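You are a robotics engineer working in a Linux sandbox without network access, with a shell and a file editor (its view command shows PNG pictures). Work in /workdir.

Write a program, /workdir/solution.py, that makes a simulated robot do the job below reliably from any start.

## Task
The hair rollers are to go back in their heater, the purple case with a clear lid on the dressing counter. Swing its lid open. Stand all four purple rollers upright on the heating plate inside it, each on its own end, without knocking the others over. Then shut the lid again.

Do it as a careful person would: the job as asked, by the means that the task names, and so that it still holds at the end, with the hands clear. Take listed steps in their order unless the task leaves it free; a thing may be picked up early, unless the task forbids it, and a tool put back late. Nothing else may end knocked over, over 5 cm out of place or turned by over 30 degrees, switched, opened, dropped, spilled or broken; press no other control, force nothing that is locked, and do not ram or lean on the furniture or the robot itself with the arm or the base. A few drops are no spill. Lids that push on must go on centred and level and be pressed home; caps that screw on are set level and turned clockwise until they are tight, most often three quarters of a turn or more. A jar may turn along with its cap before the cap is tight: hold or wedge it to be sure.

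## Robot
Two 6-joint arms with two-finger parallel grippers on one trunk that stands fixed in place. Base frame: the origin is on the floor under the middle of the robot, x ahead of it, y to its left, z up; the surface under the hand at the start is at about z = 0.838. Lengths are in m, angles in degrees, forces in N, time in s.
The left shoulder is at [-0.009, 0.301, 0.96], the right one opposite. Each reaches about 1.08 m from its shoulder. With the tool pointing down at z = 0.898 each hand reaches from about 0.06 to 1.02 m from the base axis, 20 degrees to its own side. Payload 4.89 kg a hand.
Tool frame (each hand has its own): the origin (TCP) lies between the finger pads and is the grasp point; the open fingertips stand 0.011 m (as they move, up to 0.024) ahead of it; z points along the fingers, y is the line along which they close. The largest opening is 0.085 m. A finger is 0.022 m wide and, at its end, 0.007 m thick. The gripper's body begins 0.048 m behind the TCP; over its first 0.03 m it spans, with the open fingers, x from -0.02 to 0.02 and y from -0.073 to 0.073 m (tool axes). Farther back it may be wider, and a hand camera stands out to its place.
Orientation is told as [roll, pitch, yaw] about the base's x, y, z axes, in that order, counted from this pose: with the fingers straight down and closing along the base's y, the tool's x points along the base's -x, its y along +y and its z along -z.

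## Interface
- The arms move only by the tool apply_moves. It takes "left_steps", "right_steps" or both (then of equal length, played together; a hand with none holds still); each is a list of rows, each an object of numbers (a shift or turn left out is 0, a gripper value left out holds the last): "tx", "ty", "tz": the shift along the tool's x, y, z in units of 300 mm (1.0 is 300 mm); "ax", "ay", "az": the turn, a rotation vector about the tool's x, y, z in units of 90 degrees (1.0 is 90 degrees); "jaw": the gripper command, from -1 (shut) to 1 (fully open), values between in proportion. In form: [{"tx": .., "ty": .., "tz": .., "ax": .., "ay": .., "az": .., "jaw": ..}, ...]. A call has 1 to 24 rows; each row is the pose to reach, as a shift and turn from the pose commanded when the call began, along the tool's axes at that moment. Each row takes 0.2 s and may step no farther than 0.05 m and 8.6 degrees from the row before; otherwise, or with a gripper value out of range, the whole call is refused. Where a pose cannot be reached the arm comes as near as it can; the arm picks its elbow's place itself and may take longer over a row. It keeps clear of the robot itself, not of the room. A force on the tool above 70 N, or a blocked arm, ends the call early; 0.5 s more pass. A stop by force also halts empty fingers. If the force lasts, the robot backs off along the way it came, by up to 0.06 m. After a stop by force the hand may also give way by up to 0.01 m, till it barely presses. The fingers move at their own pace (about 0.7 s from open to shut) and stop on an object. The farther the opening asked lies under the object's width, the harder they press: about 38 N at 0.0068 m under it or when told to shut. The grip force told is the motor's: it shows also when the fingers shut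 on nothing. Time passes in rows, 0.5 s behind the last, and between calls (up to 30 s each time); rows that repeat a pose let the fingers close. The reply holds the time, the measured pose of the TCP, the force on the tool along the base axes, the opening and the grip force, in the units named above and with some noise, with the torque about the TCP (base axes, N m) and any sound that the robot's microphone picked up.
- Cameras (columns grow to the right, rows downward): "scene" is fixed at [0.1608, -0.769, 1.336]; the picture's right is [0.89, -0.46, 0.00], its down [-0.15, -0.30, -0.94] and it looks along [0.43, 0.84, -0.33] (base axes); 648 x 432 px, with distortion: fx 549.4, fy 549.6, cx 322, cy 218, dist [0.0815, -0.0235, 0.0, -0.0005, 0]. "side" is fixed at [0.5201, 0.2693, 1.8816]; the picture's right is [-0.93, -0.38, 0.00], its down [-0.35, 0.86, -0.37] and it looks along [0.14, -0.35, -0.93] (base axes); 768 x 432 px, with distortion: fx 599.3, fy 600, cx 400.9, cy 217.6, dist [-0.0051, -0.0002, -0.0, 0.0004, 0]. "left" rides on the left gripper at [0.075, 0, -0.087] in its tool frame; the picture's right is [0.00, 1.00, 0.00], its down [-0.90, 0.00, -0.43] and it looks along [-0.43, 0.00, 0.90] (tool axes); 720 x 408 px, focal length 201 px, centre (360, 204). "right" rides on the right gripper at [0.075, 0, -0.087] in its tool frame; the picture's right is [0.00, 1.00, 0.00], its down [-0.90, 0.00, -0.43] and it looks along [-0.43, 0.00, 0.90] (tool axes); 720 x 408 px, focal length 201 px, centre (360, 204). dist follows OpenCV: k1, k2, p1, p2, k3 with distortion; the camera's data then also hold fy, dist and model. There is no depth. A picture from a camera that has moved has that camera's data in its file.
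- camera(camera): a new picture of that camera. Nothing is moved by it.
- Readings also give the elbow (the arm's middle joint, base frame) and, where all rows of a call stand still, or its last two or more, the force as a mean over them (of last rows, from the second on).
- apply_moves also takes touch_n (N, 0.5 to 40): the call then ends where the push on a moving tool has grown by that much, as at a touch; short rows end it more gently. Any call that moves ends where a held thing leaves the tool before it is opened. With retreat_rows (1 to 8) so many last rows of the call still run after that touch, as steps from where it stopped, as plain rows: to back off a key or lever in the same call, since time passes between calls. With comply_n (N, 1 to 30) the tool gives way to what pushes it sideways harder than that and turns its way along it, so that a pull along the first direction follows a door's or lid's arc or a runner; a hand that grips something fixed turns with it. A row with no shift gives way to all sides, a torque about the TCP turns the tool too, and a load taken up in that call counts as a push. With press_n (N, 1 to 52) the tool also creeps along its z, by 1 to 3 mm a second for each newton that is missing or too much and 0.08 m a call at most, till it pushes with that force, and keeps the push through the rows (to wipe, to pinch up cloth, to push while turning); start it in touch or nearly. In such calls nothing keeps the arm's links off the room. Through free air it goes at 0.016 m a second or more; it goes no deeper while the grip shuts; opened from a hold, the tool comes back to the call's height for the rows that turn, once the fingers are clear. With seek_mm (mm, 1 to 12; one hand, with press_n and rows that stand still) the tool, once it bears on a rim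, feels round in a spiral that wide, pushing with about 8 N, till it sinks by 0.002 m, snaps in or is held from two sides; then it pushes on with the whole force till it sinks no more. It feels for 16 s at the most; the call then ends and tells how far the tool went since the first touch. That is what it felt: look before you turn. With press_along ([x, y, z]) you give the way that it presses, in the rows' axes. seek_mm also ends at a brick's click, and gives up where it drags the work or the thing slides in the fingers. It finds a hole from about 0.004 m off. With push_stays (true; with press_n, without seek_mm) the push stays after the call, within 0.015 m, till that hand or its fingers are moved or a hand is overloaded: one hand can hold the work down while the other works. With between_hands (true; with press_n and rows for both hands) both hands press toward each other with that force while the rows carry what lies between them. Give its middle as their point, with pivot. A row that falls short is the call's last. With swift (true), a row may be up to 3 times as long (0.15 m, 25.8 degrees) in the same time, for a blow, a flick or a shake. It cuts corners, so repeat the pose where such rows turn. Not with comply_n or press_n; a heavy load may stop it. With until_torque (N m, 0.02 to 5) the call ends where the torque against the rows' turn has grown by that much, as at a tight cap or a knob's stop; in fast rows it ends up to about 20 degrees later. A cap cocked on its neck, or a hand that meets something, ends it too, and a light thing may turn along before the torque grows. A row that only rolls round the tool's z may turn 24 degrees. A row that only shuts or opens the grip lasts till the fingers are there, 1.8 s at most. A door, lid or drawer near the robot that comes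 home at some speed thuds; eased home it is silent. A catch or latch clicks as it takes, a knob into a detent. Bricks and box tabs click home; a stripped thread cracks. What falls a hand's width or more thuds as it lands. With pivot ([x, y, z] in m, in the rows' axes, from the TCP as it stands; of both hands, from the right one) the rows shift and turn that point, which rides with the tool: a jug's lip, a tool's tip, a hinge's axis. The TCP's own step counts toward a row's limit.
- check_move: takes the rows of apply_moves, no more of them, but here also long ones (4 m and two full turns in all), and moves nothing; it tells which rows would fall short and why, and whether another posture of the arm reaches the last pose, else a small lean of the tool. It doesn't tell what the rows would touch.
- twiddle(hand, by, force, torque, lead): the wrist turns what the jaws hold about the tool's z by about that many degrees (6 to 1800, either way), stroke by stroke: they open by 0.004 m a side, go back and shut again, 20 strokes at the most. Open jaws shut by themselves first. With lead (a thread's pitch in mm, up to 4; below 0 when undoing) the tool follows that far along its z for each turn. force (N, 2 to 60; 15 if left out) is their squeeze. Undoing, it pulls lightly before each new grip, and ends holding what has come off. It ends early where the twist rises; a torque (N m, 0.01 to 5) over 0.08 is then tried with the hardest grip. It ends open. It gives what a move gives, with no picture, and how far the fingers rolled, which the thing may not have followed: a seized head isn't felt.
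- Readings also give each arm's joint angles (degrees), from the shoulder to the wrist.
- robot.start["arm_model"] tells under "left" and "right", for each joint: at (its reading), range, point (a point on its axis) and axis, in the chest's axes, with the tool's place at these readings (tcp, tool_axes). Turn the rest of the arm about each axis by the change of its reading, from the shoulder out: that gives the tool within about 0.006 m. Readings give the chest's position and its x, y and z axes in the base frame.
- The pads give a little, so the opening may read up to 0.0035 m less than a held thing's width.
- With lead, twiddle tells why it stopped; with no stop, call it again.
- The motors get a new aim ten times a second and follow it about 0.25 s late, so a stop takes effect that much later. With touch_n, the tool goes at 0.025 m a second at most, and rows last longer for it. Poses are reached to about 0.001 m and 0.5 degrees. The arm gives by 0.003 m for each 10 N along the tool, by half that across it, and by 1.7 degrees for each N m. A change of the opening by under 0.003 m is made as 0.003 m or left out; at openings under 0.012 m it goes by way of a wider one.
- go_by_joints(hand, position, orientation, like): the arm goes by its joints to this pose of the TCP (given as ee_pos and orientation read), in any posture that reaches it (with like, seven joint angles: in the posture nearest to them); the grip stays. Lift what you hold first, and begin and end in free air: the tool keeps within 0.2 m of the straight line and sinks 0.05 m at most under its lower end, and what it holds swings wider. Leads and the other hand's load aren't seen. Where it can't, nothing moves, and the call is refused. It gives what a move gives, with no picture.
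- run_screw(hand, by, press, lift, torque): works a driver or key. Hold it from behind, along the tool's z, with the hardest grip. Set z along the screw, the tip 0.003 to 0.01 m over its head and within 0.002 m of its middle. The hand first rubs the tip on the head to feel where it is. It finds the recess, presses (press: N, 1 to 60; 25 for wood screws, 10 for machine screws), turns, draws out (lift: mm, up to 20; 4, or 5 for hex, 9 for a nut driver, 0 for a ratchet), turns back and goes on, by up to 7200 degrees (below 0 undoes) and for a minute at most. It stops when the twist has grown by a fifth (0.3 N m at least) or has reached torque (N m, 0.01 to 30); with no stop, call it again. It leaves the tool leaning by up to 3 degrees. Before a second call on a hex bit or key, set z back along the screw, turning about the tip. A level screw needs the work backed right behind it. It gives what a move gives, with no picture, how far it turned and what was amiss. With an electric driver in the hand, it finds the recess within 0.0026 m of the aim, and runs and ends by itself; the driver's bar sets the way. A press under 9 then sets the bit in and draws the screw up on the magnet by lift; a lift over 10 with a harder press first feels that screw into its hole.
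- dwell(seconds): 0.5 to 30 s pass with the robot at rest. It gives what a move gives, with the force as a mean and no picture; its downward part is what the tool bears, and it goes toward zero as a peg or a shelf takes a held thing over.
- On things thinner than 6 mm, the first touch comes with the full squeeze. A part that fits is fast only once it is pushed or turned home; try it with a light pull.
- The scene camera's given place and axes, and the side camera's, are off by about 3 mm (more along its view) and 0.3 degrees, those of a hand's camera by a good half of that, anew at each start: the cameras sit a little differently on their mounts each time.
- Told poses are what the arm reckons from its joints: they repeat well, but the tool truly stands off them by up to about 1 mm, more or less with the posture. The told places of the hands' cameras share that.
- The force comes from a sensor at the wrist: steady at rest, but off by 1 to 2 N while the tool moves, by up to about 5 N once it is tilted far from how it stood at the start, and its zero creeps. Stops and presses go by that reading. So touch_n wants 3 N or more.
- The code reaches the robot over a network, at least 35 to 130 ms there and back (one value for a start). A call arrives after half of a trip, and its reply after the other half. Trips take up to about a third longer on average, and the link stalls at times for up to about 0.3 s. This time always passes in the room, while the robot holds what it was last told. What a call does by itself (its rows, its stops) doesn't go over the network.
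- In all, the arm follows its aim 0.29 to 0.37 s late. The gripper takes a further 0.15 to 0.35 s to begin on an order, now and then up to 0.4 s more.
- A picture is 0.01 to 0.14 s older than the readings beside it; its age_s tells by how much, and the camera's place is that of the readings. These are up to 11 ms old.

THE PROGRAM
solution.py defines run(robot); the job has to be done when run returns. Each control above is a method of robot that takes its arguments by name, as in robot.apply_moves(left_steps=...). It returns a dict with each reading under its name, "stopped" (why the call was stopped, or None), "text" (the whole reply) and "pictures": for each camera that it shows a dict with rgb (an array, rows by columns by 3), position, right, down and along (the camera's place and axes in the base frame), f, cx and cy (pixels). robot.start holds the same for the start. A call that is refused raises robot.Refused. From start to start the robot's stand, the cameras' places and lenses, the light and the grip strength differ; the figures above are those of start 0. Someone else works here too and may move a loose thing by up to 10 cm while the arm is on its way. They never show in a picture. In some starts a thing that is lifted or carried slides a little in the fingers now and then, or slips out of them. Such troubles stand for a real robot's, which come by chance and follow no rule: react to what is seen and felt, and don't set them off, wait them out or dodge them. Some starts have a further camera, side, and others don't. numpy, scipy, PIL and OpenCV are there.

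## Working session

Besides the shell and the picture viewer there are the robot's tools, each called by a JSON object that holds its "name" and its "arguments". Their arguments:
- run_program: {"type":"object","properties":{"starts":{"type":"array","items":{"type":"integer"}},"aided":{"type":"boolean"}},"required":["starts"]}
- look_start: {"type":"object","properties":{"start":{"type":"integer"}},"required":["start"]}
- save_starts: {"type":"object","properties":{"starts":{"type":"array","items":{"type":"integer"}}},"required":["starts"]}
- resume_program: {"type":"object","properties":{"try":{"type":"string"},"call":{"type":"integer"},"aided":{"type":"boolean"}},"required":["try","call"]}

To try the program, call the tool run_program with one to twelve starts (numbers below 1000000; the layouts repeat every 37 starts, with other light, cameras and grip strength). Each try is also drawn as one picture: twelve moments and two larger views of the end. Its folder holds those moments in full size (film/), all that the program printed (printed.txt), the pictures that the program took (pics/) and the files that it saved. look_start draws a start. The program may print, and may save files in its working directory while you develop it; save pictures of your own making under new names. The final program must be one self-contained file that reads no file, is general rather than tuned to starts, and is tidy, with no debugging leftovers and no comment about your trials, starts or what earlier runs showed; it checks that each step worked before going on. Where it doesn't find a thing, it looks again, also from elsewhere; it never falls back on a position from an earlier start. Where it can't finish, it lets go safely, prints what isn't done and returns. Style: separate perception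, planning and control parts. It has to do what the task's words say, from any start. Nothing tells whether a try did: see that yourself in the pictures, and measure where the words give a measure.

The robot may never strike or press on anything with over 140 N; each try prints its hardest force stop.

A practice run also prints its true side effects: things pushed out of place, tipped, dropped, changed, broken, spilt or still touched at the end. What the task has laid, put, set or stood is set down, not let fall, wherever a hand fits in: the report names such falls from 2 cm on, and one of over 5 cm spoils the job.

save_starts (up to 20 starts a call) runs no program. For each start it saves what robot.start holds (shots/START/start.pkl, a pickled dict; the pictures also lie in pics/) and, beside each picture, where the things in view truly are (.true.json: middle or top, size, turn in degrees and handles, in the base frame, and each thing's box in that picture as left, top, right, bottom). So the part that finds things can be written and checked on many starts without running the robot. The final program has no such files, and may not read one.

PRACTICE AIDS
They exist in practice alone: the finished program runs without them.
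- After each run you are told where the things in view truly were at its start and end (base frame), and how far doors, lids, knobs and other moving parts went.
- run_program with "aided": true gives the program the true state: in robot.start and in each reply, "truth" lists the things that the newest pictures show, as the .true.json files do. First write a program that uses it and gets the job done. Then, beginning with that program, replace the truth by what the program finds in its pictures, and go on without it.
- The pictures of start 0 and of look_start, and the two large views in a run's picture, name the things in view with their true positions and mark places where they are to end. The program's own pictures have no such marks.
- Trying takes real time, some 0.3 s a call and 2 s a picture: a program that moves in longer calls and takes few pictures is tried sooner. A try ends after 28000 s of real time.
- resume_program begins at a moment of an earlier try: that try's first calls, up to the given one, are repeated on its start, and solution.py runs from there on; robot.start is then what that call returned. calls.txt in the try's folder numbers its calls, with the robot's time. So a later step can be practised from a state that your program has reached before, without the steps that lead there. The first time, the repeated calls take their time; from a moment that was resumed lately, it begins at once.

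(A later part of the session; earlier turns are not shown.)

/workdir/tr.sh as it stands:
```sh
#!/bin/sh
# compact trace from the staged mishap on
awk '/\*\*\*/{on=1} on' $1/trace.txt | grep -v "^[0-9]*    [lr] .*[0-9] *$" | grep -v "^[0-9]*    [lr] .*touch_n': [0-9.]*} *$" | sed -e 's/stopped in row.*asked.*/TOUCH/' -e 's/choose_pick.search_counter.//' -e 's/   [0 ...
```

View /workdir/runs/011_start600400/film.png

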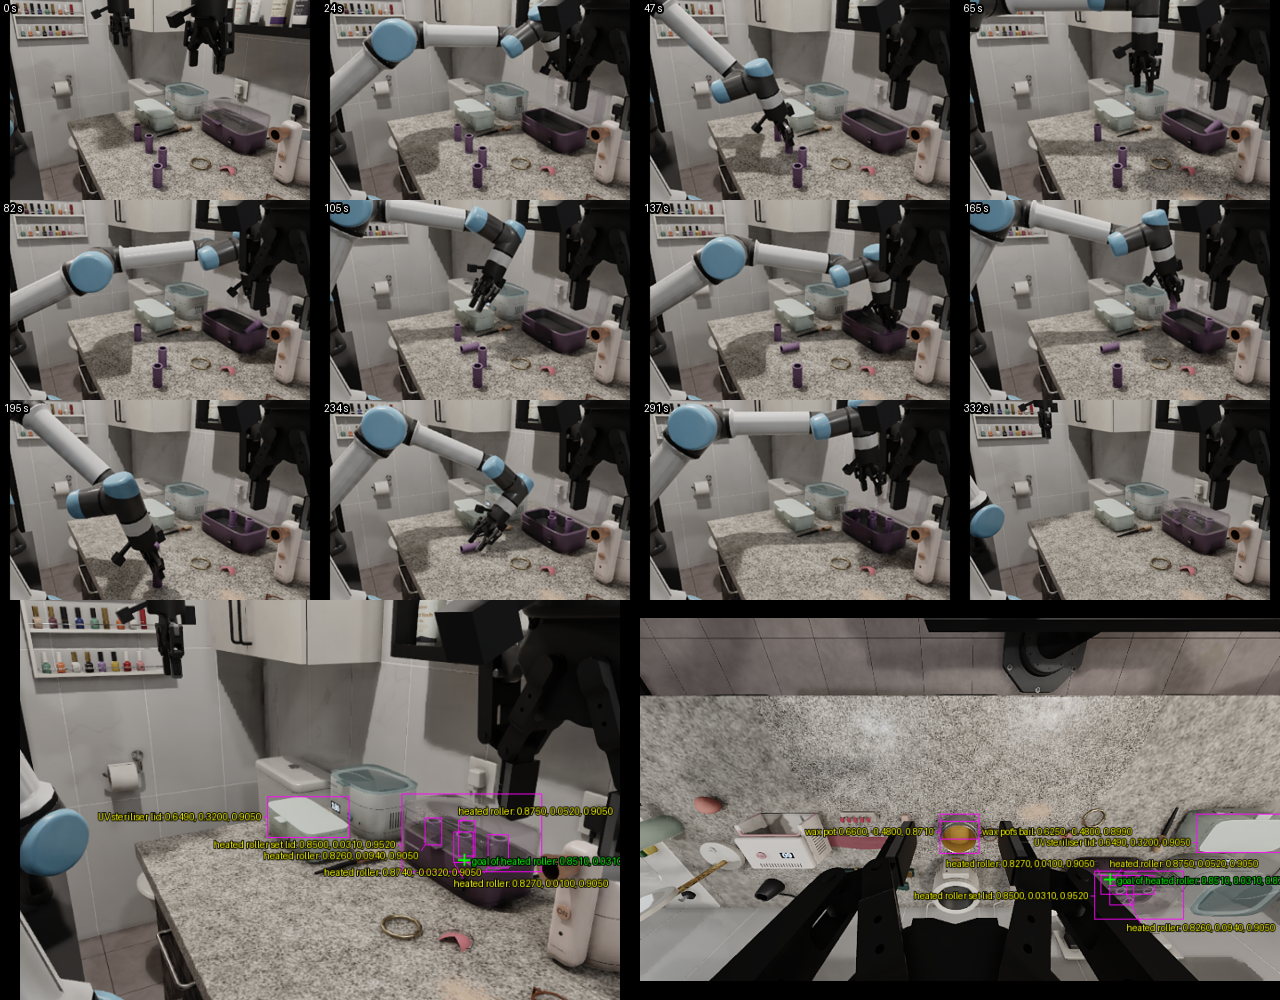

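{"name": "run_program", "arguments": {"starts": [600600,600605,600701,600707,600800,600803,601002,601005], "aided": true}}

```text
start 600600: the program ran to its end; ended at 239 s after 148 calls; force stops 0; side effects: none; picture: runs/012_start600600/film.png
truly, at the start (base frame, m): heated roller set lid middle [0.849, -0.07, 0.952], turned to -0.0 degrees (shut 0.0, open 105.0); heated roller middle [0.515, 0.081, 0.87], turned -90.0 degrees; roller set's heating plate top [0.85, -0.07, 0.873], turned -90.0 degrees; heated roller middle [0.515, -0.019, 0.87], turned -90.0 degrees; heated roller middle [0.515, -0.119, 0.87], turned -90.0 degrees; heated roller middle [0.455, -0.199, 0.87], turned -90.0 degrees; steamer nozzle middle [0.746, -0.35, 1.003], turned to -0.0 degrees (shut 0.0, open 30.0); UV steriliser start button middle [0.594, 0.15, 0.868], slid to -0.0 (shut 0.0, open 0.002); UV steriliser lid middle [0.649, 0.22, 0.905], turned to -0.0 degrees (shut 0.0, open 105.0); UV steriliser middle [0.65, 0.22, 0.868], turned -90.0 degrees; facial steamer power button middle [0.77, -0.35, 0.928], slid to -0.0 (shut 0.0, open 0.002); silver bangle middle [0.63, -0.17, 0.842], turned -90.0 degrees; dental retainer middle [0.691, -0.236, 0.844], turned -70.0 degrees; make-up brush middle [0.674, 0.065, 0.849], turned -90.0 degrees
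truly, at the end (base frame, m): heated roller set lid middle [0.851, -0.07, 0.952], turned to -0.0 degrees (shut 0.0, open 105.0); heated roller middle [0.827, -0.089, 0.905], turned -89.0 degrees; roller set's heating plate top [0.852, -0.07, 0.873], turned -90.0 degrees; heated roller middle [0.875, -0.132, 0.905], turned -91.0 degrees; heated roller middle [0.876, -0.048, 0.905], turned -90.0 degrees; heated roller middle [0.828, -0.006, 0.905], turned -90.0 degrees; wax pot's bail middle [0.625, -0.58, 0.899], turned to -0.0 degrees (shut 0.0, open 180.0); steamer nozzle middle [0.746, -0.35, 1.003], turned to -0.0 degrees (shut 0.0, open 30.0); wax pot middle [0.66, -0.58, 0.871], turned -90.0 degrees
truly, parts that move: heated roller set lid turns from 0 (shut) to 105 (open) degrees: -0 at the start, -0 to 99.8 on the way, -0 at the end; steamer nozzle turns from 0 (shut) to 30 (open) degrees: -0 at the start, -0 to -0 on the way, -0 at the end; UV steriliser start button slides from 0 (shut) to 2 (open) mm: -0 at the start, -0 to -0 on the way, -0 at the end; UV steriliser lid turns from 0 (shut) to 105 (open) degrees: -0 at the start, -0 to -0 on the way, -0 at the end; facial steamer power button slides from 0 (shut) to 2 (open) mm: -0 at the start, -0 to -0 on the way, -0 at the end; heated roller set switch turns from 0 (shut) to 14 (open) degrees: -0 at the start, -0 to -0 on the way, -0 at the end; ultrasonic cleaner lid turns from 0 (shut) to 105 (open) degrees: -0 at the start, -0 to -0 on the way, -0 at the end; ultrasonic cleaner start button slides from 0 (shut) to 2 (open) mm: -0 at the start, -0 to -0 on the way, -0 at the end
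The rollers stand in the shut case.

start 600605: the program ran to its end; ended at 234 s after 148 calls; force stops 0; side effects: none; picture: runs/012_start600605/film.png
truly, at the start (base frame, m): heated roller set lid middle [0.849, 0.03, 0.952], turned to -0.0 degrees (shut 0.0, open 105.0); heated roller middle [0.515, 0.181, 0.87], turned -90.0 degrees; roller set's heating plate top [0.85, 0.03, 0.873], turned -90.0 degrees; heated roller middle [0.515, 0.081, 0.87], turned -90.0 degrees; heated roller middle [0.515, -0.019, 0.87], turned -90.0 degrees; heated roller middle [0.455, -0.099, 0.87], turned -90.0 degrees; steamer nozzle middle [0.746, -0.25, 1.003], turned to -0.0 degrees (shut 0.0, open 30.0)
truly, at the end (base frame, m): heated roller set lid middle [0.851, 0.029, 0.952], turned to -0.0 degrees (shut 0.0, open 105.0); heated roller middle [0.828, 0.007, 0.905], turned -89.0 degrees; roller set's heating plate top [0.852, 0.029, 0.873], turned -90.0 degrees; heated roller middle [0.875, 0.051, 0.905], turned -90.0 degrees; heated roller middle [0.875, -0.034, 0.905], turned -90.0 degrees; heated roller middle [0.826, 0.092, 0.905], turned -89.0 degrees; wax pot's bail middle [0.625, -0.48, 0.899], turned to -0.0 degrees (shut 0.0, open 180.0); UV steriliser lid middle [0.649, 0.32, 0.905], turned to -0.0 degrees (shut 0.0, open 105.0); wax pot middle [0.66, -0.48, 0.871], turned -90.0 degrees
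truly, parts that move: heated roller set lid turns from 0 (shut) to 105 (open) degrees: -0 at the start, -0 to 99.9 on the way, -0 at the end; steamer nozzle turns from 0 (shut) to 30 (open) degrees: -0 at the start, -0 to -0 on the way, -0 at the end; wax pot's bail turns from 0 (shut) to 180 (open) degrees: -0 at the start, -0 to -0 on the way, -0 at the end; heated roller set switch turns from 0 (shut) to 14 (open) degrees: -0 at the start, -0 to -0 on the way, -0 at the end; ultrasonic cleaner lid turns from 0 (shut) to 105 (open) degrees: -0 at the start, -0 to -0 on the way, -0 at the end; ultrasonic cleaner start button slides from 0 (shut) to 2 (open) mm: -0 at the start, -0 to -0 on the way, -0 at the end; UV steriliser lid turns from 0 (shut) to 105 (open) degrees: -0 at the start, -0 to -0 on the way, -0 at the end; facial steamer power button slides from 0 (shut) to 2 (open) mm: -0 at the start, -0 to -0 on the way, -0 at the end
The rollers stand in the shut case.

start 600701: the program ran to its end; ended at 201 s after 126 calls; force stops 0; side effects: none; picture: runs/012_start600701/film.png
truly, at the start (base frame, m): heated roller set lid middle [0.849, -0.02, 0.952], turned to -0.0 degrees (shut 0.0, open 105.0); heated roller middle [0.515, 0.131, 0.87], turned -90.0 degrees; roller set's heating plate top [0.85, -0.02, 0.873], turned -90.0 degrees; heated roller middle [0.515, 0.031, 0.87], turned -90.0 degrees; heated roller middle [0.515, -0.069, 0.87], turned -90.0 degrees; heated roller middle [0.455, -0.149, 0.87], turned -90.0 degrees; steamer nozzle middle [0.746, -0.3, 1.003], turned to -0.0 degrees (shut 0.0, open 30.0)
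truly, at the end (base frame, m): heated roller set lid middle [0.851, -0.021, 0.952], turned to -0.0 degrees (shut 0.0, open 105.0); heated roller middle [0.827, -0.043, 0.905], turned -89.0 degrees; roller set's heating plate top [0.852, -0.021, 0.873], turned -90.0 degrees; heated roller middle [0.877, 0.0, 0.905], turned -90.0 degrees; heated roller middle [0.875, -0.085, 0.905], turned -90.0 degrees; heated roller middle [0.827, 0.042, 0.905], turned -90.0 degrees; wax pot's bail middle [0.625, -0.53, 0.899], turned to -0.0 degrees (shut 0.0, open 180.0); steamer nozzle middle [0.746, -0.3, 1.003], turned to -0.0 degrees (shut 0.0, open 30.0); wax pot middle [0.66, -0.53, 0.871], turned -90.0 degrees; UV steriliser lid middle [0.649, 0.27, 0.905], turned to -0.0 degrees (shut 0.0, open 105.0)
truly, parts that move: heated roller set lid turns from 0 (shut) to 105 (open) degrees: -0 at the start, -0 to 99.8 on the way, -0 at the end; steamer nozzle turns from 0 (shut) to 30 (open) degrees: -0 at the start, -0 to -0 on the way, -0 at the end; UV steriliser lid turns from 0 (shut) to 105 (open) degrees: -0 at the start, -0 to -0 on the way, -0 at the end; heated roller set switch turns from 0 (shut) to 14 (open) degrees: -0 at the start, -0 to -0 on the way, -0 at the end; ultrasonic cleaner lid turns from 0 (shut) to 105 (open) degrees: -0 at the start, -0 to -0 on the way, -0 at the end; ultrasonic cleaner start button slides from 0 (shut) to 2 (open) mm: -0 at the start, -0 to -0 on the way, -0 at the end; facial steamer power button slides from 0 (shut) to 2 (open) mm: -0 at the start, -0 to -0 on the way, -0 at the end; UV steriliser start button slides from 0 (shut) to 2 (open) mm: -0 at the start, -0 to -0 on the way, -0 at the end
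The rollers stand in the shut case.

start 600707: the program ran to its end; ended at 200 s after 126 calls; force stops 0; side effects: none; picture: runs/012_start600707/film.png
truly, at the start (base frame, m): heated roller set lid middle [0.849, -0.07, 0.952], turned to -0.0 degrees (shut 0.0, open 105.0); heated roller middle [0.515, 0.081, 0.87], turned -90.0 degrees; roller set's heating plate top [0.85, -0.07, 0.873], turned -90.0 degrees; heated roller middle [0.515, -0.019, 0.87], turned -90.0 degrees; heated roller middle [0.515, -0.119, 0.87], turned -90.0 degrees; heated roller middle [0.455, -0.199, 0.87], turned -90.0 degrees; steamer nozzle middle [0.746, -0.35, 1.003], turned to -0.0 degrees (shut 0.0, open 30.0); silver bangle middle [0.63, -0.17, 0.842], turned -90.0 degrees; facial steamer power button middle [0.77, -0.35, 0.928], slid to -0.0 (shut 0.0, open 0.002); dental retainer middle [0.691, -0.236, 0.844], turned -70.0 degrees; heated roller set switch middle [0.776, -0.145, 0.873], turned to -0.0 degrees (shut 0.0, open 14.0)
truly, at the end (base frame, m): heated roller set lid middle [0.852, -0.069, 0.952], turned to -0.0 degrees (shut 0.0, open 105.0); heated roller middle [0.829, -0.09, 0.905], turned -90.0 degrees; heated roller middle [0.877, -0.047, 0.905], turned -90.0 degrees; heated roller middle [0.877, -0.132, 0.905], turned -90.0 degrees; heated roller middle [0.829, -0.006, 0.905], turned -90.0 degrees; wax pot's bail middle [0.625, -0.58, 0.899], turned to -0.0 degrees (shut 0.0, open 180.0); steamer nozzle middle [0.746, -0.35, 1.003], turned to -0.0 degrees (shut 0.0, open 30.0); wax pot middle [0.66, -0.58, 0.871], turned -90.0 degrees
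truly, parts that move: heated roller set lid turns from 0 (shut) to 105 (open) degrees: -0 at the start, -0 to 100.8 on the way, -0 at the end; steamer nozzle turns from 0 (shut) to 30 (open) degrees: -0 at the start, -0 to -0 on the way, -0 at the end; facial steamer power button slides from 0 (shut) to 2 (open) mm: -0 at the start, -0 to -0 on the way, -0 at the end; heated roller set switch turns from 0 (shut) to 14 (open) degrees: -0 at the start, -0 to -0 on the way, -0 at the end; ultrasonic cleaner lid turns from 0 (shut) to 105 (open) degrees: -0 at the start, -0 to -0 on the way, -0 at the end; ultrasonic cleaner start button slides from 0 (shut) to 2 (open) mm: -0 at the start, -0 to -0 on the way, -0 at the end; UV steriliser lid turns from 0 (shut) to 105 (open) degrees: -0 at the start, -0 to -0 on the way, -0 at the end; UV steriliser start button slides from 0 (shut) to 2 (open) mm: -0 at the start, -0 to -0 on the way, -0 at the end
The rollers stand in the shut case.

start 600800: the program ran to its end; ended at 229 s after 145 calls; force stops 0; side effects: none; picture: runs/012_start600800/film.png
truly, at the start (base frame, m): heated roller set lid middle [0.849, -0.02, 0.952], turned to -0.0 degrees (shut 0.0, open 105.0); heated roller middle [0.515, 0.131, 0.87], turned -90.0 degrees; roller set's heating plate top [0.85, -0.02, 0.873], turned -90.0 degrees; heated roller middle [0.515, 0.031, 0.87], turned -90.0 degrees; heated roller middle [0.515, -0.069, 0.87], turned -90.0 degrees; heated roller middle [0.455, -0.149, 0.87], turned -90.0 degrees; steamer nozzle middle [0.746, -0.3, 1.003], turned to -0.0 degrees (shut 0.0, open 30.0); UV steriliser start button middle [0.594, 0.2, 0.868], slid to -0.0 (shut 0.0, open 0.002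); UV steriliser lid middle [0.649, 0.27, 0.905], turned to -0.0 degrees (shut 0.0, open 105.0); facial steamer power button middle [0.77, -0.3, 0.928], slid to -0.0 (shut 0.0, open 0.002); silver bangle middle [0.63, -0.12, 0.842], turned -90.0 degrees; dental retainer middle [0.691, -0.186, 0.844], turned -70.0 degrees; UV steriliser middle [0.65, 0.27, 0.868], turned -90.0 degrees; spectacles middle [0.68, -0.4, 0.848], turned -90.0 degrees; wax pot's bail middle [0.625, -0.53, 0.899], turned to -0.0 degrees (shut 0.0, open 180.0)
truly, at the end (base frame, m): heated roller set lid middle [0.851, 0.029, 0.952], turned to -0.0 degrees (shut 0.0, open 105.0); heated roller middle [0.877, 0.047, 0.905], turned -89.0 degrees; roller set's heating plate top [0.852, 0.028, 0.873], turned -95.0 degrees; heated roller middle [0.87, -0.037, 0.905], turned -90.0 degrees; heated roller middle [0.826, 0.009, 0.905], turned -89.0 degrees; heated roller middle [0.832, 0.093, 0.905], turned -89.0 degrees; wax pot's bail middle [0.625, -0.53, 0.899], turned to -0.0 degrees (shut 0.0, open 180.0); steamer nozzle middle [0.746, -0.3, 1.003], turned to -0.0 degrees (shut 0.0, open 30.0); wax pot middle [0.66, -0.53, 0.871], turned -90.0 degrees; UV steriliser lid middle [0.649, 0.27, 0.905], turned to -0.0 degrees (shut 0.0, open 105.0)
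truly, parts that move: heated roller set lid turns from 0 (shut) to 105 (open) degrees: -0 at the start, -0 to 99 on the way, -0 at the end; steamer nozzle turns from 0 (shut) to 30 (open) degrees: -0 at the start, -0 to -0 on the way, -0 at the end; UV steriliser start button slides from 0 (shut) to 2 (open) mm: -0 at the start, -0 to -0 on the way, -0 at the end; UV steriliser lid turns from 0 (shut) to 105 (open) degrees: -0 at the start, -0 to -0 on the way, -0 at the end; facial steamer power button slides from 0 (shut) to 2 (open) mm: -0 at the start, -0 to -0 on the way, -0 at the end; wax pot's bail turns from 0 (shut) to 180 (open) degrees: -0 at the start, -0 to -0 on the way, -0 at the end; heated roller set switch turns from 0 (shut) to 14 (open) degrees: -0 at the start, -0 to -0 on the way, -0 at the end; ultrasonic cleaner lid turns from 0 (shut) to 105 (open) degrees: -0 at the start, -0 to -0 on the way, -0 at the end
Trouble: the case is not where it was
The rollers stand in the shut case.

start 600803: the program ran to its end; ended at 228 s after 145 calls; force stops 0; side effects: roller set was pushed out of place; picture: runs/012_start600803/film.png
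truly, at the start (base frame, m): heated roller set lid middle [0.799, -0.02, 0.952], turned to -0.0 degrees (shut 0.0, open 105.0); heated roller middle [0.465, 0.131, 0.87], turned -90.0 degrees; roller set's heating plate top [0.8, -0.02, 0.873], turned -90.0 degrees; heated roller middle [0.465, 0.031, 0.87], turned -90.0 degrees; heated roller middle [0.465, -0.069, 0.87], turned -90.0 degrees; heated roller middle [0.405, -0.149, 0.87], turned -90.0 degrees; steamer nozzle middle [0.696, -0.3, 1.003], turned to -0.0 degrees (shut 0.0, open 30.0); silver bangle middle [0.58, -0.12, 0.842], turned -90.0 degrees; facial steamer power button middle [0.721, -0.3, 0.928], slid to -0.0 (shut 0.0, open 0.002); UV steriliser start button middle [0.543, 0.2, 0.868], slid to -0.0 (shut 0.0, open 0.002); dental retainer middle [0.641, -0.186, 0.844], turned -70.0 degrees; UV steriliser lid middle [0.599, 0.27, 0.905], turned to -0.0 degrees (shut 0.0, open 105.0)
truly, at the end (base frame, m): heated roller set lid middle [0.756, -0.069, 0.952], turned to -0.0 degrees (shut 0.0, open 105.0); heated roller middle [0.739, -0.096, 0.905], turned -90.0 degrees; roller set's heating plate top [0.757, -0.069, 0.873], turned -74.0 degrees; heated roller middle [0.774, -0.041, 0.905], turned -90.0 degrees; heated roller middle [0.795, -0.123, 0.905], turned -91.0 degrees; heated roller middle [0.716, -0.015, 0.905], turned -91.0 degrees; wax pot's bail middle [0.575, -0.53, 0.899], turned to -0.0 degrees (shut 0.0, open 180.0); steamer nozzle middle [0.696, -0.3, 1.003], turned to -0.0 degrees (shut 0.0, open 30.0); wax pot middle [0.61, -0.53, 0.871], turned -90.0 degrees; UV steriliser lid middle [0.599, 0.27, 0.905], turned to -0.0 degrees (shut 0.0, open 105.0); spectacles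 middle [0.63, -0.4, 0.848], turned -90.0 degrees
truly, parts that move: heated roller set lid turns from 0 (shut) to 105 (open) degrees: -0 at the start, -0 to 99 on the way, -0 at the end; steamer nozzle turns from 0 (shut) to 30 (open) degrees: -0 at the start, -0 to -0 on the way, -0 at the end; facial steamer power button slides from 0 (shut) to 2 (open) mm: -0 at the start, -0 to -0 on the way, -0 at the end; UV steriliser start button slides from 0 (shut) to 2 (open) mm: -0 at the start, -0 to -0 on the way, -0 at the end; UV steriliser lid turns from 0 (shut) to 105 (open) degrees: -0 at the start, -0 to -0 on the way, -0 at the end; heated roller set switch turns from 0 (shut) to 14 (open) degrees: -0 at the start, -0 to -0 on the way, -0 at the end; ultrasonic cleaner lid turns from 0 (shut) to 105 (open) degrees: -0 at the start, -0 to -0 on the way, -0 at the end; ultrasonic cleaner start button slides from 0 (shut) to 2 (open) mm: -0 at the start, -0 to -0 on the way, -0 at the end
Trouble: the case is not where it was
The rollers stand in the shut case.

start 601002: the program ran to its end; ended at 217 s after 140 calls; force stops 0; side effects: none; picture: runs/012_start601002/film.png
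truly, at the start (base frame, m): heated roller set lid middle [0.799, -0.02, 0.952], turned to -0.0 degrees (shut 0.0, open 105.0); heated roller middle [0.465, 0.131, 0.87], turned -90.0 degrees; roller set's heating plate top [0.8, -0.02, 0.873], turned -90.0 degrees; heated roller middle [0.465, 0.031, 0.87], turned -90.0 degrees; heated roller middle [0.465, -0.069, 0.87], turned -90.0 degrees; heated roller middle [0.405, -0.149, 0.87], turned -90.0 degrees; UV steriliser lid middle [0.599, 0.27, 0.905], turned to -0.0 degrees (shut 0.0, open 105.0); steamer nozzle middle [0.696, -0.3, 1.003], turned to -0.0 degrees (shut 0.0, open 30.0); UV steriliser start button middle [0.544, 0.2, 0.868], slid to -0.0 (shut 0.0, open 0.002); UV steriliser middle [0.6, 0.27, 0.868], turned -90.0 degrees
truly, at the end (base frame, m): heated roller set lid middle [0.8, -0.021, 0.952], turned to -0.0 degrees (shut 0.0, open 105.0); heated roller middle [0.777, -0.042, 0.905], turned -90.0 degrees; roller set's heating plate top [0.801, -0.021, 0.873], turned -89.0 degrees; heated roller middle [0.824, 0.0, 0.905], turned -90.0 degrees; heated roller middle [0.825, -0.084, 0.905], turned -90.0 degrees; heated roller middle [0.776, 0.041, 0.905], turned -89.0 degrees; wax pot's bail middle [0.575, -0.53, 0.899], turned to -0.0 degrees (shut 0.0, open 180.0); steamer nozzle middle [0.696, -0.3, 1.003], turned to -0.0 degrees (shut 0.0, open 30.0); wax pot middle [0.61, -0.53, 0.871], turned -90.0 degrees; UV steriliser lid middle [0.599, 0.27, 0.905], turned to -0.0 degrees (shut 0.0, open 105.0); spectacles middle [0.63, -0.4, 0.848], turned -90.0 degrees
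truly, parts that move: heated roller set lid turns from 0 (shut) to 105 (open) degrees: -0 at the start, -0 to 100.3 on the way, -0 at the end; UV steriliser lid turns from 0 (shut) to 105 (open) degrees: -0 at the start, -0 to -0 on the way, -0 at the end; steamer nozzle turns from 0 (shut) to 30 (open) degrees: -0 at the start, -0 to -0 on the way, -0 at the end; UV steriliser start button slides from 0 (shut) to 2 (open) mm: -0 at the start, -0 to -0 on the way, -0 at the end; heated roller set switch turns from 0 (shut) to 14 (open) degrees: -0 at the start, -0 to -0 on the way, -0 at the end; ultrasonic cleaner lid turns from 0 (shut) to 105 (open) degrees: -0 at the start, -0 to -0 on the way, -0 at the end; ultrasonic cleaner start button slides from 0 (shut) to 2 (open) mm: -0 at the start, -0 to -0 on the way, -0 at the end; facial steamer power button slides from 0 (shut) to 2 (open) mm: -0 at the start, -0 to -0 on the way, -0 at the end
Trouble: the lid's tab slipped out of the fingers
The rollers stand in the shut case.

start 601005: the program ran to its end; ended at 248 s after 157 calls; force stops 0; side effects: none; picture: runs/012_start601005/film.png
truly, at the start (base frame, m): heated roller set lid middle [0.849, -0.02, 0.952], turned to -0.0 degrees (shut 0.0, open 105.0); heated roller middle [0.515, 0.131, 0.87], turned -90.0 degrees; roller set's heating plate top [0.85, -0.02, 0.873], turned -90.0 degrees; heated roller middle [0.515, 0.031, 0.87], turned -90.0 degrees; heated roller middle [0.515, -0.069, 0.87], turned -90.0 degrees; heated roller middle [0.455, -0.149, 0.87], turned -90.0 degrees; UV steriliser start button middle [0.594, 0.2, 0.868], slid to -0.0 (shut 0.0, open 0.002); UV steriliser lid middle [0.649, 0.27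, 0.905], turned to -0.0 degrees (shut 0.0, open 105.0); UV steriliser middle [0.65, 0.27, 0.868], turned -90.0 degrees
truly, at the end (base frame, m): heated roller set lid middle [0.849, -0.022, 0.952], turned to -0.0 degrees (shut 0.0, open 105.0); heated roller middle [0.825, -0.044, 0.905], turned -90.0 degrees; roller set's heating plate top [0.85, -0.022, 0.873], turned -90.0 degrees; heated roller middle [0.874, -0.002, 0.905], turned -89.0 degrees; heated roller middle [0.873, -0.086, 0.905], turned -89.0 degrees; heated roller middle [0.825, 0.04, 0.905], turned -89.0 degrees; wax pot's bail middle [0.625, -0.53, 0.899], turned to -0.0 degrees (shut 0.0, open 180.0); steamer nozzle middle [0.746, -0.3, 1.003], turned to -0.0 degrees (shut 0.0, open 30.0); wax pot middle [0.66, -0.53, 0.871], turned -90.0 degrees; UV steriliser lid middle [0.649, 0.27, 0.905], turned to -0.0 degrees (shut 0.0, open 105.0)
truly, parts that move: heated roller set lid turns from 0 (shut) to 105 (open) degrees: -0 at the start, -0 to 99.7 on the way, -0 at the end; UV steriliser start button slides from 0 (shut) to 2 (open) mm: -0 at the start, -0 to -0 on the way, -0 at the end; UV steriliser lid turns from 0 (shut) to 105 (open) degrees: -0 at the start, -0 to -0 on the way, -0 at the end; heated roller set switch turns from 0 (shut) to 14 (open) degrees: -0 at the start, -0 to -0 on the way, -0 at the end; ultrasonic cleaner lid turns from 0 (shut) to 105 (open) degrees: -0 at the start, -0 to -0 on the way, -0 at the end; ultrasonic cleaner start button slides from 0 (shut) to 2 (open) mm: -0 at the start, -0 to -0 on the way, -0 at the end; steamer nozzle turns from 0 (shut) to 30 (open) degrees: -0 at the start, -0 to -0 on the way, -0 at the end; facial steamer power button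 slides from 0 (shut) to 2 (open) mm: -0 at the start, -0 to -0 on the way, -0 at the end
Trouble: the lid's tab slipped out of the fingers
Trouble: the lid's tab was missed
Trouble: the lid is not at the angle that it should have
The rollers stand in the shut case.
```

```bash
cd /workdir && for s in 601002 601005; do echo == $s; awk '/\*\*\*/{on=1} on' runs/012_start$s/trace.txt | sed -e 's/R\[[^]]*\]t[0-9]* //g' -e 's/stopped in row.*asked.*/TOUCH/'| cut -c1-170 | head -$([ $s = 601002 ] && echo 34 || echo 80); done; for s in 600600 600605 600701 600707; do echo == $s; ./tr.sh runs/012_start$s 30 | grep -E "held|\*\*\*|TOUCH|pick_up.*TRUE" | head -9; done
```

```text
== 601002
*** STAGED TAB SLIP at 45
6    r 11.1 [0.6391, -0.0202, 0.9902] [0.1, -45.2, -0.6] F [-0.7, 1.1, -1.9] op 0.06 0.0   
7 pic 2 swing_lid.swing_lid.check_lid TRUE L-0.0 C[0.8, -0.02]y0
       find_case Case(0.8021 -0.0209 0.4 0.0)   0.2s
       find_lid 0.020221170303676476   0.1s
8    r 15.7 [0.7037, -0.0198, 0.9291] [0.0, -45.2, -0.4] F [-1.4, 1.4, -2.5] op 0.06 0.1 {'touch_n': 4.0}  
9    r 17.8 [0.7035, -0.0197, 0.9291] [-0.1, -45.2, -0.2] F [-1.6, 1.8, -1.9] op 0.04 35.0   
10    r 20.9 [0.7523, -0.0206, 1.0371] [-0.2, -40.3, 0.1] F [-1.8, 4.3, -4.4] op 0.04 34.2   
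11    r 22.2 [0.7524, -0.021, 1.0374] [0.0, -40.8, 0.0] F [-1.3, 1.4, -2.1] op 0.0604 0.0   
12    r 23.9 [0.6879, -0.0211, 1.0978] [0.0, -40.8, 0.0] F [-0.8, 1.9, -2.8] op 0.0604 0.0   
>>> Trouble: the lid's tab slipped out of the fingers
13    r 25.6 [0.7354, 0.0544, 1.0628] [0.2, -14.9, -0.4] F [-0.2, 0.4, -0.8] op 0.06 0.0   
14 pic 3 survey_case TRUE L45.8 C[0.799, -0.02]y1
15    r 27.2 [0.7357, -0.0356, 1.0628] [0.2, -15.0, -0.4] F [-0.2, 0.7, -1.0] op 0.0604 0.1   
16 pic 4 survey_case TRUE L45.8 C[0.799, -0.02]y1
       find_case Case(0.7985 -0.0205 0.7 0.0)   0.4s
       find_lid None   0.0s
17    r 29.8 [0.6999, -0.1007, 1.1292] [-0.9, -54.8, 1.3] F [-2.1, 2.6, -3.3] op 0.0604 0.1   
18 pic 5 survey_case.measure_lid TRUE L45.8 C[0.799, -0.02]y1
19    r 31.7 [0.6966, 0.058, 1.1281] [0.2, -55.1, 0.5] F [-1.7, 2.1, -3.2] op 0.0604 0.1   
20 pic 6 survey_case.measure_lid TRUE L45.8 C[0.799, -0.02]y1
       find_lid 45.993081969675224   0.3s
21    r 33.4 [0.6875, -0.0218, 1.0798] [0.1, -40.8, 0.6] F [-1.2, 1.4, -2.3] op 0.0604 0.0   
22 pic 7 swing_lid.swing_lid.check_lid TRUE L45.8 C[0.799, -0.02]y1
       find_case Case(0.7983 -0.0212 0.8 46.0)   0.3s
       find_lid 45.950845696539105   0.1s
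23    r 37.8 [0.7516, -0.0204, 1.0393] [0.1, -40.8, 0.6] F [-1.4, 1.1, -1.9] op 0.0604 0.0 {'touch_n': 4.0}  
24    r 40.0 [0.752, -0.0206, 1.0395] [0.0, -40.6, 0.6] F [-0.7, 0.1, -1.9] op 0.04 34.8   
25    r 43.4 [0.8863, -0.0196, 1.077] [0.4, -35.3, 0.7] F [-1.5, 0.0, 1.1] op 0.04 35.1   
26    r 44.9 [0.8863, -0.0186, 1.0759] [-0.2, -35.3, 1.1] F [-1.2, 1.0, -1.6] op 0.0604 0.1   
27    r 46.4 [0.8209, -0.0195, 1.096] [-0.1, -35.4, 1.1] F [-0.4, 1.9, -2.5] op 0.0604 0.1   
28 pic 8 swing_lid.swing_lid.check_lid TRUE L100.0 C[0.799, -0.02]y0
       find_case Case(0.7981 -0.0208 0.5 100.0)   0.4s
       find_lid 99.61333957117965   0.2s
== 601005
*** STAGED TAB SLIP at 65
107    r 169.5 [0.8725, -0.0228, 1.0969] [-0.3, -35.6, -0.2] F [0.0, -0.8, -0.5] op 0.0608 0.1   
108 pic 38 shut_lid.swing_lid.swing_lid.check_lid TRUE L99.7 C[0.851, -0.021]y0
       find_case Case(0.8506 -0.0235 -0.0 100.0)   0.9s
       find_lid 99.32268475292187   0.3s
109    r 173.9 [0.9373, -0.0239, 1.0764] [0.1, -35.3, -0.4] F [-0.3, -0.5, -0.6] op 0.0608 0.0 {'touch_n': 4.0}  
110    r 176.1 [0.9374, -0.0236, 1.0766] [0.2, -35.5, -0.4] F [1.2, 0.3, 2.0] op 0.04 22.0   
111    r 178.7 [0.8457, -0.0224, 1.0659] [-0.1, -38.9, -0.4] F [2.0, 2.4, -1.3] op 0.04 21.4   
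112    r 180.0 [0.8451, -0.0232, 1.0657] [-0.1, -38.9, -0.4] F [0.3, -0.8, -0.3] op 0.0604 0.1   
113    r 181.6 [0.7804, -0.0227, 1.0868] [-0.1, -39.0, -0.4] F [-0.2, -0.5, -0.5] op 0.0604 0.0   
>>> Trouble: the lid's tab slipped out of the fingers
114    r 183.3 [0.7851, 0.0517, 1.0624] [0.1, -14.7, -0.3] F [0.1, -0.3, -0.2] op 0.0604 0.0   
115 pic 39 survey_case TRUE L64.7 C[0.851, -0.021]y-1
116    r 185.0 [0.7841, -0.0367, 1.0631] [-0.1, -15.2, -0.3] F [0.3, -0.1, 0.2] op 0.0604 0.0   
117 pic 40 survey_case TRUE L64.7 C[0.851, -0.021]y-1
       find_case Case(0.8502 -0.0229 -0.4 100.0)   1.3s
       find_lid 32.82086489016213   0.2s
       find_again R([0.8265, 0.0399, 0.905] t=0) was R([0.8264, 0.0401, 0.905] t=0) R([0.8265, 0.0399, 0.905] t=0) q=0.93
       find_again R([0.8743, -0.0028, 0.905] t=0) was R([0.8741, -0.0024, 0.905] t=0) R([0.8743, -0.0028, 0.905] t=0) q=0.92
       find_again R([0.8747, -0.0875, 0.905] t=0) was R([0.8741, -0.0869, 0.905] t=0) R([0.8747, -0.0875, 0.905] t=0) q=0.91
       find_again R([0.8265, -0.0445, 0.905] t=0) was R([0.8264, -0.0442, 0.905] t=0) R([0.8265, -0.0445, 0.905] t=0) q=0.86
118    r 187.8 [0.716, -0.0219, 1.0597] [0.1, -41.6, -0.6] F [-0.2, -1.3, -0.1] op 0.0604 0.0   
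119 pic 41 shut_lid.swing_lid.swing_lid.check_lid TRUE L64.7 C[0.851, -0.021]y-1
       find_case Case(0.8501 -0.0237 0.6 32.8)   0.2s
       find_lid 26.08806558948363   0.1s
120    r 192.2 [0.7804, -0.0226, 1.0127] [0.3, -42.1, -0.8] F [-0.2, -0.9, -0.4] op 0.0604 0.1 {'touch_n': 4.0}  
121    r 194.1 [0.7804, -0.0226, 1.0126] [0.3, -42.2, -0.8] F [-0.2, -0.8, -0.2] op 0.0 17.1   
122    r 195.8 [0.7804, -0.0226, 1.0126] [0.3, -42.2, -0.8] F [-0.3, -1.0, -0.3] op 0.06 0.1   
123    r 196.8 [0.7804, -0.0226, 1.0126] [0.3, -42.2, -0.8] F [-0.2, -0.9, -0.4] op 0.06 0.2   
124    r 198.5 [0.7152, -0.0219, 1.0593] [0.3, -42.2, -0.8] F [-0.3, -0.8, -0.7] op 0.06 0.1   
>>> Trouble: the lid's tab was missed
125    r 200.3 [0.7855, -0.0078, 1.0624] [-0.2, -14.9, 0.1] F [-0.4, -0.5, -0.1] op 0.06 0.0   
126 pic 42 survey_case TRUE L64.7 C[0.851, -0.021]y-1
127    r 201.9 [0.7845, -0.0972, 1.0631] [-0.1, -15.0, -0.5] F [0.1, 0.3, -0.5] op 0.06 0.1   
128 pic 43 survey_case TRUE L64.7 C[0.851, -0.021]y-1
       find_case Case(0.8500 -0.0235 -0.6 32.8)   0.8s
       find_lid 39.81601598189207   0.5s
       find_again R([0.8264, 0.0402, 0.905] t=0) was R([0.8263, 0.0396, 0.905] t=0) R([0.8264, 0.0402, 0.905] t=0) q=0.95
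       find_again R([0.8739, -0.0031, 0.905] t=0) was R([0.8739, -0.003, 0.905] t=0) R([0.8739, -0.0031, 0.905] t=0) q=0.96
       find_again R([0.8738, -0.0871, 0.905] t=0) was R([0.8738, -0.0875, 0.905] t=0) R([0.8738, -0.0871, 0.905] t=0) q=0.94
       find_again R([0.8263, -0.0441, 0.905] t=0) was R([0.8262, -0.0447, 0.905] t=0) R([0.8263, -0.0441, 0.905] t=0) q=0.94
129    r 204.6 [0.7265, -0.0221, 1.0714] [0.0, -41.1, -0.7] F [0.2, -0.9, 0.0] op 0.06 0.0   
130 pic 44 shut_lid.swing_lid.swing_lid.check_lid TRUE L64.7 C[0.851, -0.021]y-1
       find_case Case(0.8503 -0.0235 -0.1 39.8)   0.2s
       find_lid None   0.0s
>>> Trouble: the lid is not at the angle that it should have
131    r 206.7 [0.7854, 0.022, 1.0632] [0.2, -14.9, -0.7] F [0.1, 0.2, -0.4] op 0.06 0.1   
132 pic 45 survey_case TRUE L64.7 C[0.851, -0.021]y-1
133    r 208.3 [0.7841, -0.0682, 1.0636] [-0.1, -15.3, -0.5] F [0.0, -0.6, -0.5] op 0.06 0.0   
134 pic 46 survey_case TRUE L64.7 C[0.851, -0.021]y-1
       find_case Case(0.8501 -0.0234 -0.6 39.8)   0.5s
       find_lid None   0.0s
135    r 211.0 [0.7505, -0.1022, 1.1277] [-0.2, -54.9, -0.4] F [-0.4, -1.0, -0.2] op 0.06 0.1   
136 pic 47 survey_case.measure_lid TRUE L64.7 C[0.851, -0.021]y-1
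137    r 213.1 [0.7506, 0.0581, 1.1283] [0.2, -55.0, -0.9] F [-0.4, -1.1, -0.4] op 0.06 0.0   
138 pic 48 survey_case.measure_lid TRUE L64.7 C[0.851, -0.021]y-1
       find_lid 65.76731149350164   0.6s
       find_again R([0.8262, 0.0397, 0.905] t=0) was R([0.8265, 0.0398, 0.905] t=0) R([0.8262, 0.0397, 0.905] t=0) q=0.96
       find_again R([0.8739, -0.003, 0.905] t=0) was R([0.8741, -0.0029, 0.905] t=0) R([0.8739, -0.003, 0.905] t=0) q=0.96
       find_again R([0.8743, -0.0878, 0.905] t=0) was R([0.874, -0.0874, 0.905] t=0) R([0.8743, -0.0878, 0.905] t=0) q=0.92
       find_again R([0.8262, -0.0447, 0.905] t=0) was R([0.8263, -0.0445, 0.905] t=0) R([0.8262, -0.0447, 0.905] t=0) q=0.94
139    r 215.1 [0.7826, -0.0227, 1.1016] [0.1, -38.9, -0.5] F [-0.2, -0.6, -0.7] op 0.06 0.0   
140 pic 49 shut_lid.swing_lid.swing_lid.check_lid TRUE L64.7 C[0.851, -0.021]y-1
       find_case Case(0.8504 -0.0233 -0.5 65.8)   0.3s
       find_lid 65.08247327734766   0.4s
141    r 219.5 [0.8485, -0.0236, 1.0664] [0.0, -38.8, -0.5] F [-0.6, -1.0, -0.3] op 0.06 0.0 {'touch_n': 4.0}  
142    r 221.5 [0.8482, -0.0229, 1.0668] [0.0, -38.6, -0.5] F [-0.5, 1.6, 1.3] op 0.04 22.2   
143    r 225.6 [0.7539, -0.023, 0.9307] [0.1, -45.1, -0.5] F [1.8, -0.4, 0.6] op 0.04 21.8   
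144    r 227.0 [0.754, -0.023, 0.9316] [0.1, -45.0, -1.0] F [0.1, -1.1, -0.3] op 0.0604 0.0   
145    r 228.7 [0.6885, -0.0225, 0.9906] [0.1, -45.0, -1.0] F [-0.1, -1.4, -0.6] op 0.0604 0.0   
146 pic 50 shut_lid.swing_lid.swing_lid.check_lid TRUE L0.1 C[0.85, -0.022]y0
       find_case Case(0.8518 -0.0246 0.6 0.5)   0.2s
       find_lid 0.5058553014071363   0.1s
147    r 230.3 [0.6886, -0.0225, 1.0133] [0.1, -45.0, -1.0] F [-0.1, -1.3, -0.5] op 0.0604 0.0   
148    r 232.1 [0.8205, -0.0224, 1.0373] [-0.1, -19.8, -0.3] F [-0.1, -0.3, -0.1] op 0.0 18.1   
149    r 235.0 [0.8204, -0.0227, 0.9914] [-0.1, -19.9, -0.3] F [0.5, -0.5, 1.0] op 0.0 11.6 {'touch_n': 4.0} TOUCH
150    r 236.1 [0.8202, -0.0227, 0.9914] [-0.1, -20.0, -0.4] F [0.3, -0.4, 1.5] op 0.0 12.1 {'touch_n': 4.0} TOUCH
151    r 238.9 [0.8201, -0.0228, 0.9913] [0.1, -20.4, -0.8] F [-0.4, -1.1, 8.2] op 0.0 12.5 {'press_n': 8}  
152    r 240.0 [0.8201, -0.0226, 1.033] [0.0, -20.1, -0.8] F [-0.2, -0.1, -0.6] op 0.0 18.0   
153    r 241.4 [0.7854, 0.022, 1.0637] [0.0, -14.7, -0.3] F [0.0, -0.9, -0.4] op 0.06 0.1   
== 600600
*** STAGED TURN 30
24 pic 8 pick_up.pick_up TRUE L99.5 R[0.515, 0.081, 0.87]t0 R[0.515, -0.019, 0.87]t0 R[0.515, -0.119, 0.87]t0 R[0.455, -0.199, 0.87]t0 C[0.852, -0.07]y0
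26 pic 9 pick_up.pick_up TRUE L99.5 R[0.515, 0.081, 0.87]t0 R[0.515, -0.019, 0.87]t0 R[0.515, -0.119, 0.87]t0 R[0.455, -0.199, 0.87]t0 C[0.852, -0.07]y0
30 pic 10 pick_up.pick_up TRUE L99.5 R[0.515, 0.081, 0.87]t0 R[0.515, -0.019, 0.87]t0 R[0.506, -0.12, 0.995]t30y-90.0 R[0.455, -0.199, 0.87]t0 C[0.852, -0.07]y0
       find_held_roller R([0.0104, 0.0, 0.0146] t=37 [-0.61, 0.0, -0.8]) q=0.97 exp R([0.0041, 0.0, 0.0193] t=20 [-0.34, 0.0, -0.94])  0.1s
33    r 59.1 [0.5132, -0.1192, 0.8906] [0.3, -37.1, -0.7] F [0.6, 2.5, 1.3] op 0.03 39.8 {'touch_n': 3.5} TOUCH
34    r 60.1 [0.5132, -0.1193, 0.8906] [0.3, -37.1, -0.7] F [0.8, 2.7, 0.9] op 0.03 40.4 {'touch_n': 3.5} TOUCH
46 pic 15 pick_up.pick_up TRUE L99.5 R[0.515, 0.081, 0.87]t0 R[0.515, -0.019, 0.87]t0 R[0.509, -0.119, 0.87]t0 R[0.455, -0.199, 0.87]t0 C[0.852, -0.07]y0
48 pic 16 pick_up.pick_up TRUE L99.5 R[0.515, 0.081, 0.87]t0 R[0.515, -0.019, 0.87]t0 R[0.509, -0.119, 0.87]t0 R[0.455, -0.199, 0.87]t0 C[0.852, -0.07]y0
== 600605
*** STAGED TURN -30
46 pic 16 pick_up.pick_up TRUE L99.7 R[0.515, 0.181, 0.87]t0 R[0.515, 0.081, 0.87]t0 R[0.874, -0.034, 0.905]t0 R[0.455, -0.099, 0.87]t0 C[0.851, 0.029]y0
48 pic 17 pick_up.pick_up TRUE L99.7 R[0.515, 0.181, 0.87]t0 R[0.515, 0.081, 0.87]t0 R[0.874, -0.034, 0.905]t0 R[0.455, -0.099, 0.87]t0 C[0.851, 0.029]y0
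52 pic 18 pick_up.pick_up TRUE L99.7 R[0.515, 0.181, 0.87]t0 R[0.524, 0.081, 0.997]t30y-90.0 R[0.874, -0.034, 0.905]t0 R[0.455, -0.099, 0.87]t0 C[0.851, 0.029]y0
       find_held_roller R([-0.0048, 0.0, 0.0225] t=5 [0.09, 0.0, -1.0]) q=0.98 exp R([0.0041, -0.0, 0.0193] t=20 [-0.34, 0.0, -0.94])  0.0s
55    l 90.5 [0.5112, 0.0812, 0.8901] [0.0, 5.6, -0.2] F [0.4, 0.2, 0.5] op 0.0301 30.7 {'touch_n': 3.5} TOUCH
56    l 91.5 [0.5111, 0.0812, 0.8901] [0.0, 5.6, -0.2] F [0.6, 0.7, 0.4] op 0.0301 30.8 {'touch_n': 3.5} TOUCH
68 pic 23 pick_up.pick_up TRUE L99.7 R[0.515, 0.181, 0.87]t0 R[0.514, 0.081, 0.87]t0 R[0.874, -0.034, 0.905]t0 R[0.455, -0.099, 0.87]t0 C[0.851, 0.029]y0
70 pic 24 pick_up.pick_up TRUE L99.7 R[0.515, 0.181, 0.87]t0 R[0.514, 0.081, 0.87]t0 R[0.874, -0.034, 0.905]t0 R[0.455, -0.099, 0.87]t0 C[0.851, 0.029]y0
== 600701
*** STAGED SLIDE [0.    0.    0.012]
46 pic 16 pick_up.pick_up TRUE L99.6 R[0.515, 0.131, 0.87]t0 R[0.515, 0.031, 0.87]t0 R[0.874, -0.084, 0.905]t0 R[0.455, -0.149, 0.87]t0 C[0.851, -0.02]y0
48 pic 17 pick_up.pick_up TRUE L99.6 R[0.515, 0.131, 0.87]t0 R[0.515, 0.031, 0.87]t0 R[0.874, -0.084, 0.905]t0 R[0.455, -0.149, 0.87]t0 C[0.851, -0.02]y0
51 pic 18 pick_up.pick_up TRUE L99.6 R[0.515, 0.131, 0.87]t0 R[0.515, 0.03, 0.981]t0 R[0.874, -0.084, 0.905]t0 R[0.455, -0.149, 0.87]t0 C[0.851, -0.02]y0
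       find_held_roller R([0.0079, 0.0, 0.0265] t=22 [-0.38, 0.0, -0.92]) q=0.98 exp R([0.0041, -0.0, 0.0193] t=20 [-0.34, 0.0, -0.94])  0.0s
       find_held_roller R([0.0119, 0.0, 0.0273] t=20 [-0.34, 0.0, -0.94]) q=0.80 exp R([0.0079, 0.0, 0.0265] t=20 [-0.34, 0.0, -0.94])  0.0s
55    r 90.2 [0.8716, 0.0015, 0.937] [-0.1, -19.8, -0.1] F [-0.2, 0.1, 1.4] op 0.0299 32.5 {'touch_n': 3.5} TOUCH
56    r 91.3 [0.8715, 0.0015, 0.937] [-0.1, -19.8, -0.1] F [-0.7, 0.0, 1.6] op 0.0299 32.9 {'touch_n': 3.5} TOUCH
68 pic 24 pick_up.pick_up TRUE L99.7 R[0.515, 0.131, 0.87]t0 R[0.876, 0.0, 0.905]t0 R[0.874, -0.084, 0.905]t0 R[0.455, -0.149, 0.87]t0
== 600707
*** STAGED SLIDE [0.008 0.    0.005]
90 pic 32 pick_up.pick_up TRUE L100.7 R[0.828, -0.091, 0.905]t0 R[0.875, -0.048, 0.905]t0 R[0.876, -0.133, 0.905]t0 R[0.455, -0.199, 0.87]t0
92 pic 33 pick_up.pick_up TRUE L100.7 R[0.828, -0.091, 0.905]t0 R[0.875, -0.048, 0.905]t0 R[0.876, -0.133, 0.905]t0 R[0.455, -0.199, 0.87]t0
95 pic 34 pick_up.pick_up TRUE L100.7 R[0.828, -0.091, 0.905]t0 R[0.875, -0.048, 0.905]t0 R[0.876, -0.133, 0.905]t0 R[0.454, -0.199, 0.989]t0
       find_held_roller R([0.0124, 0.0, 0.022] t=21 [-0.36, 0.0, -0.93]) q=0.89 exp R([0.0041, 0.0, 0.0193] t=20 [-0.34, 0.0, -0.94])  0.1s
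       find_held_roller R([0.0199, 0.0, 0.023] t=22 [-0.38, 0.0, -0.93]) q=0.62 exp R([0.0124, 0.0, 0.022] t=20 [-0.34, 0.0, -0.94])  0.1s
99    r 153.8 [0.8334, -0.0068, 0.9298] [-0.1, -19.8, 0.0] F [-0.1, -0.9, 1.4] op 0.0296 23.0 {'touch_n': 3.5} TOUCH
100    r 154.9 [0.833, -0.007, 0.9298] [0.0, -19.9, 0.0] F [-0.2, -1.2, 1.4] op 0.0296 22.5 {'touch_n': 3.5} TOUCH
118    r 186.9 [0.8227, -0.0689, 0.9934] [0.1, -20.1, -0.6] F [0.2, -1.0, 1.8] op 0.0 13.6 {'touch_n': 4.0} TOUCH
```

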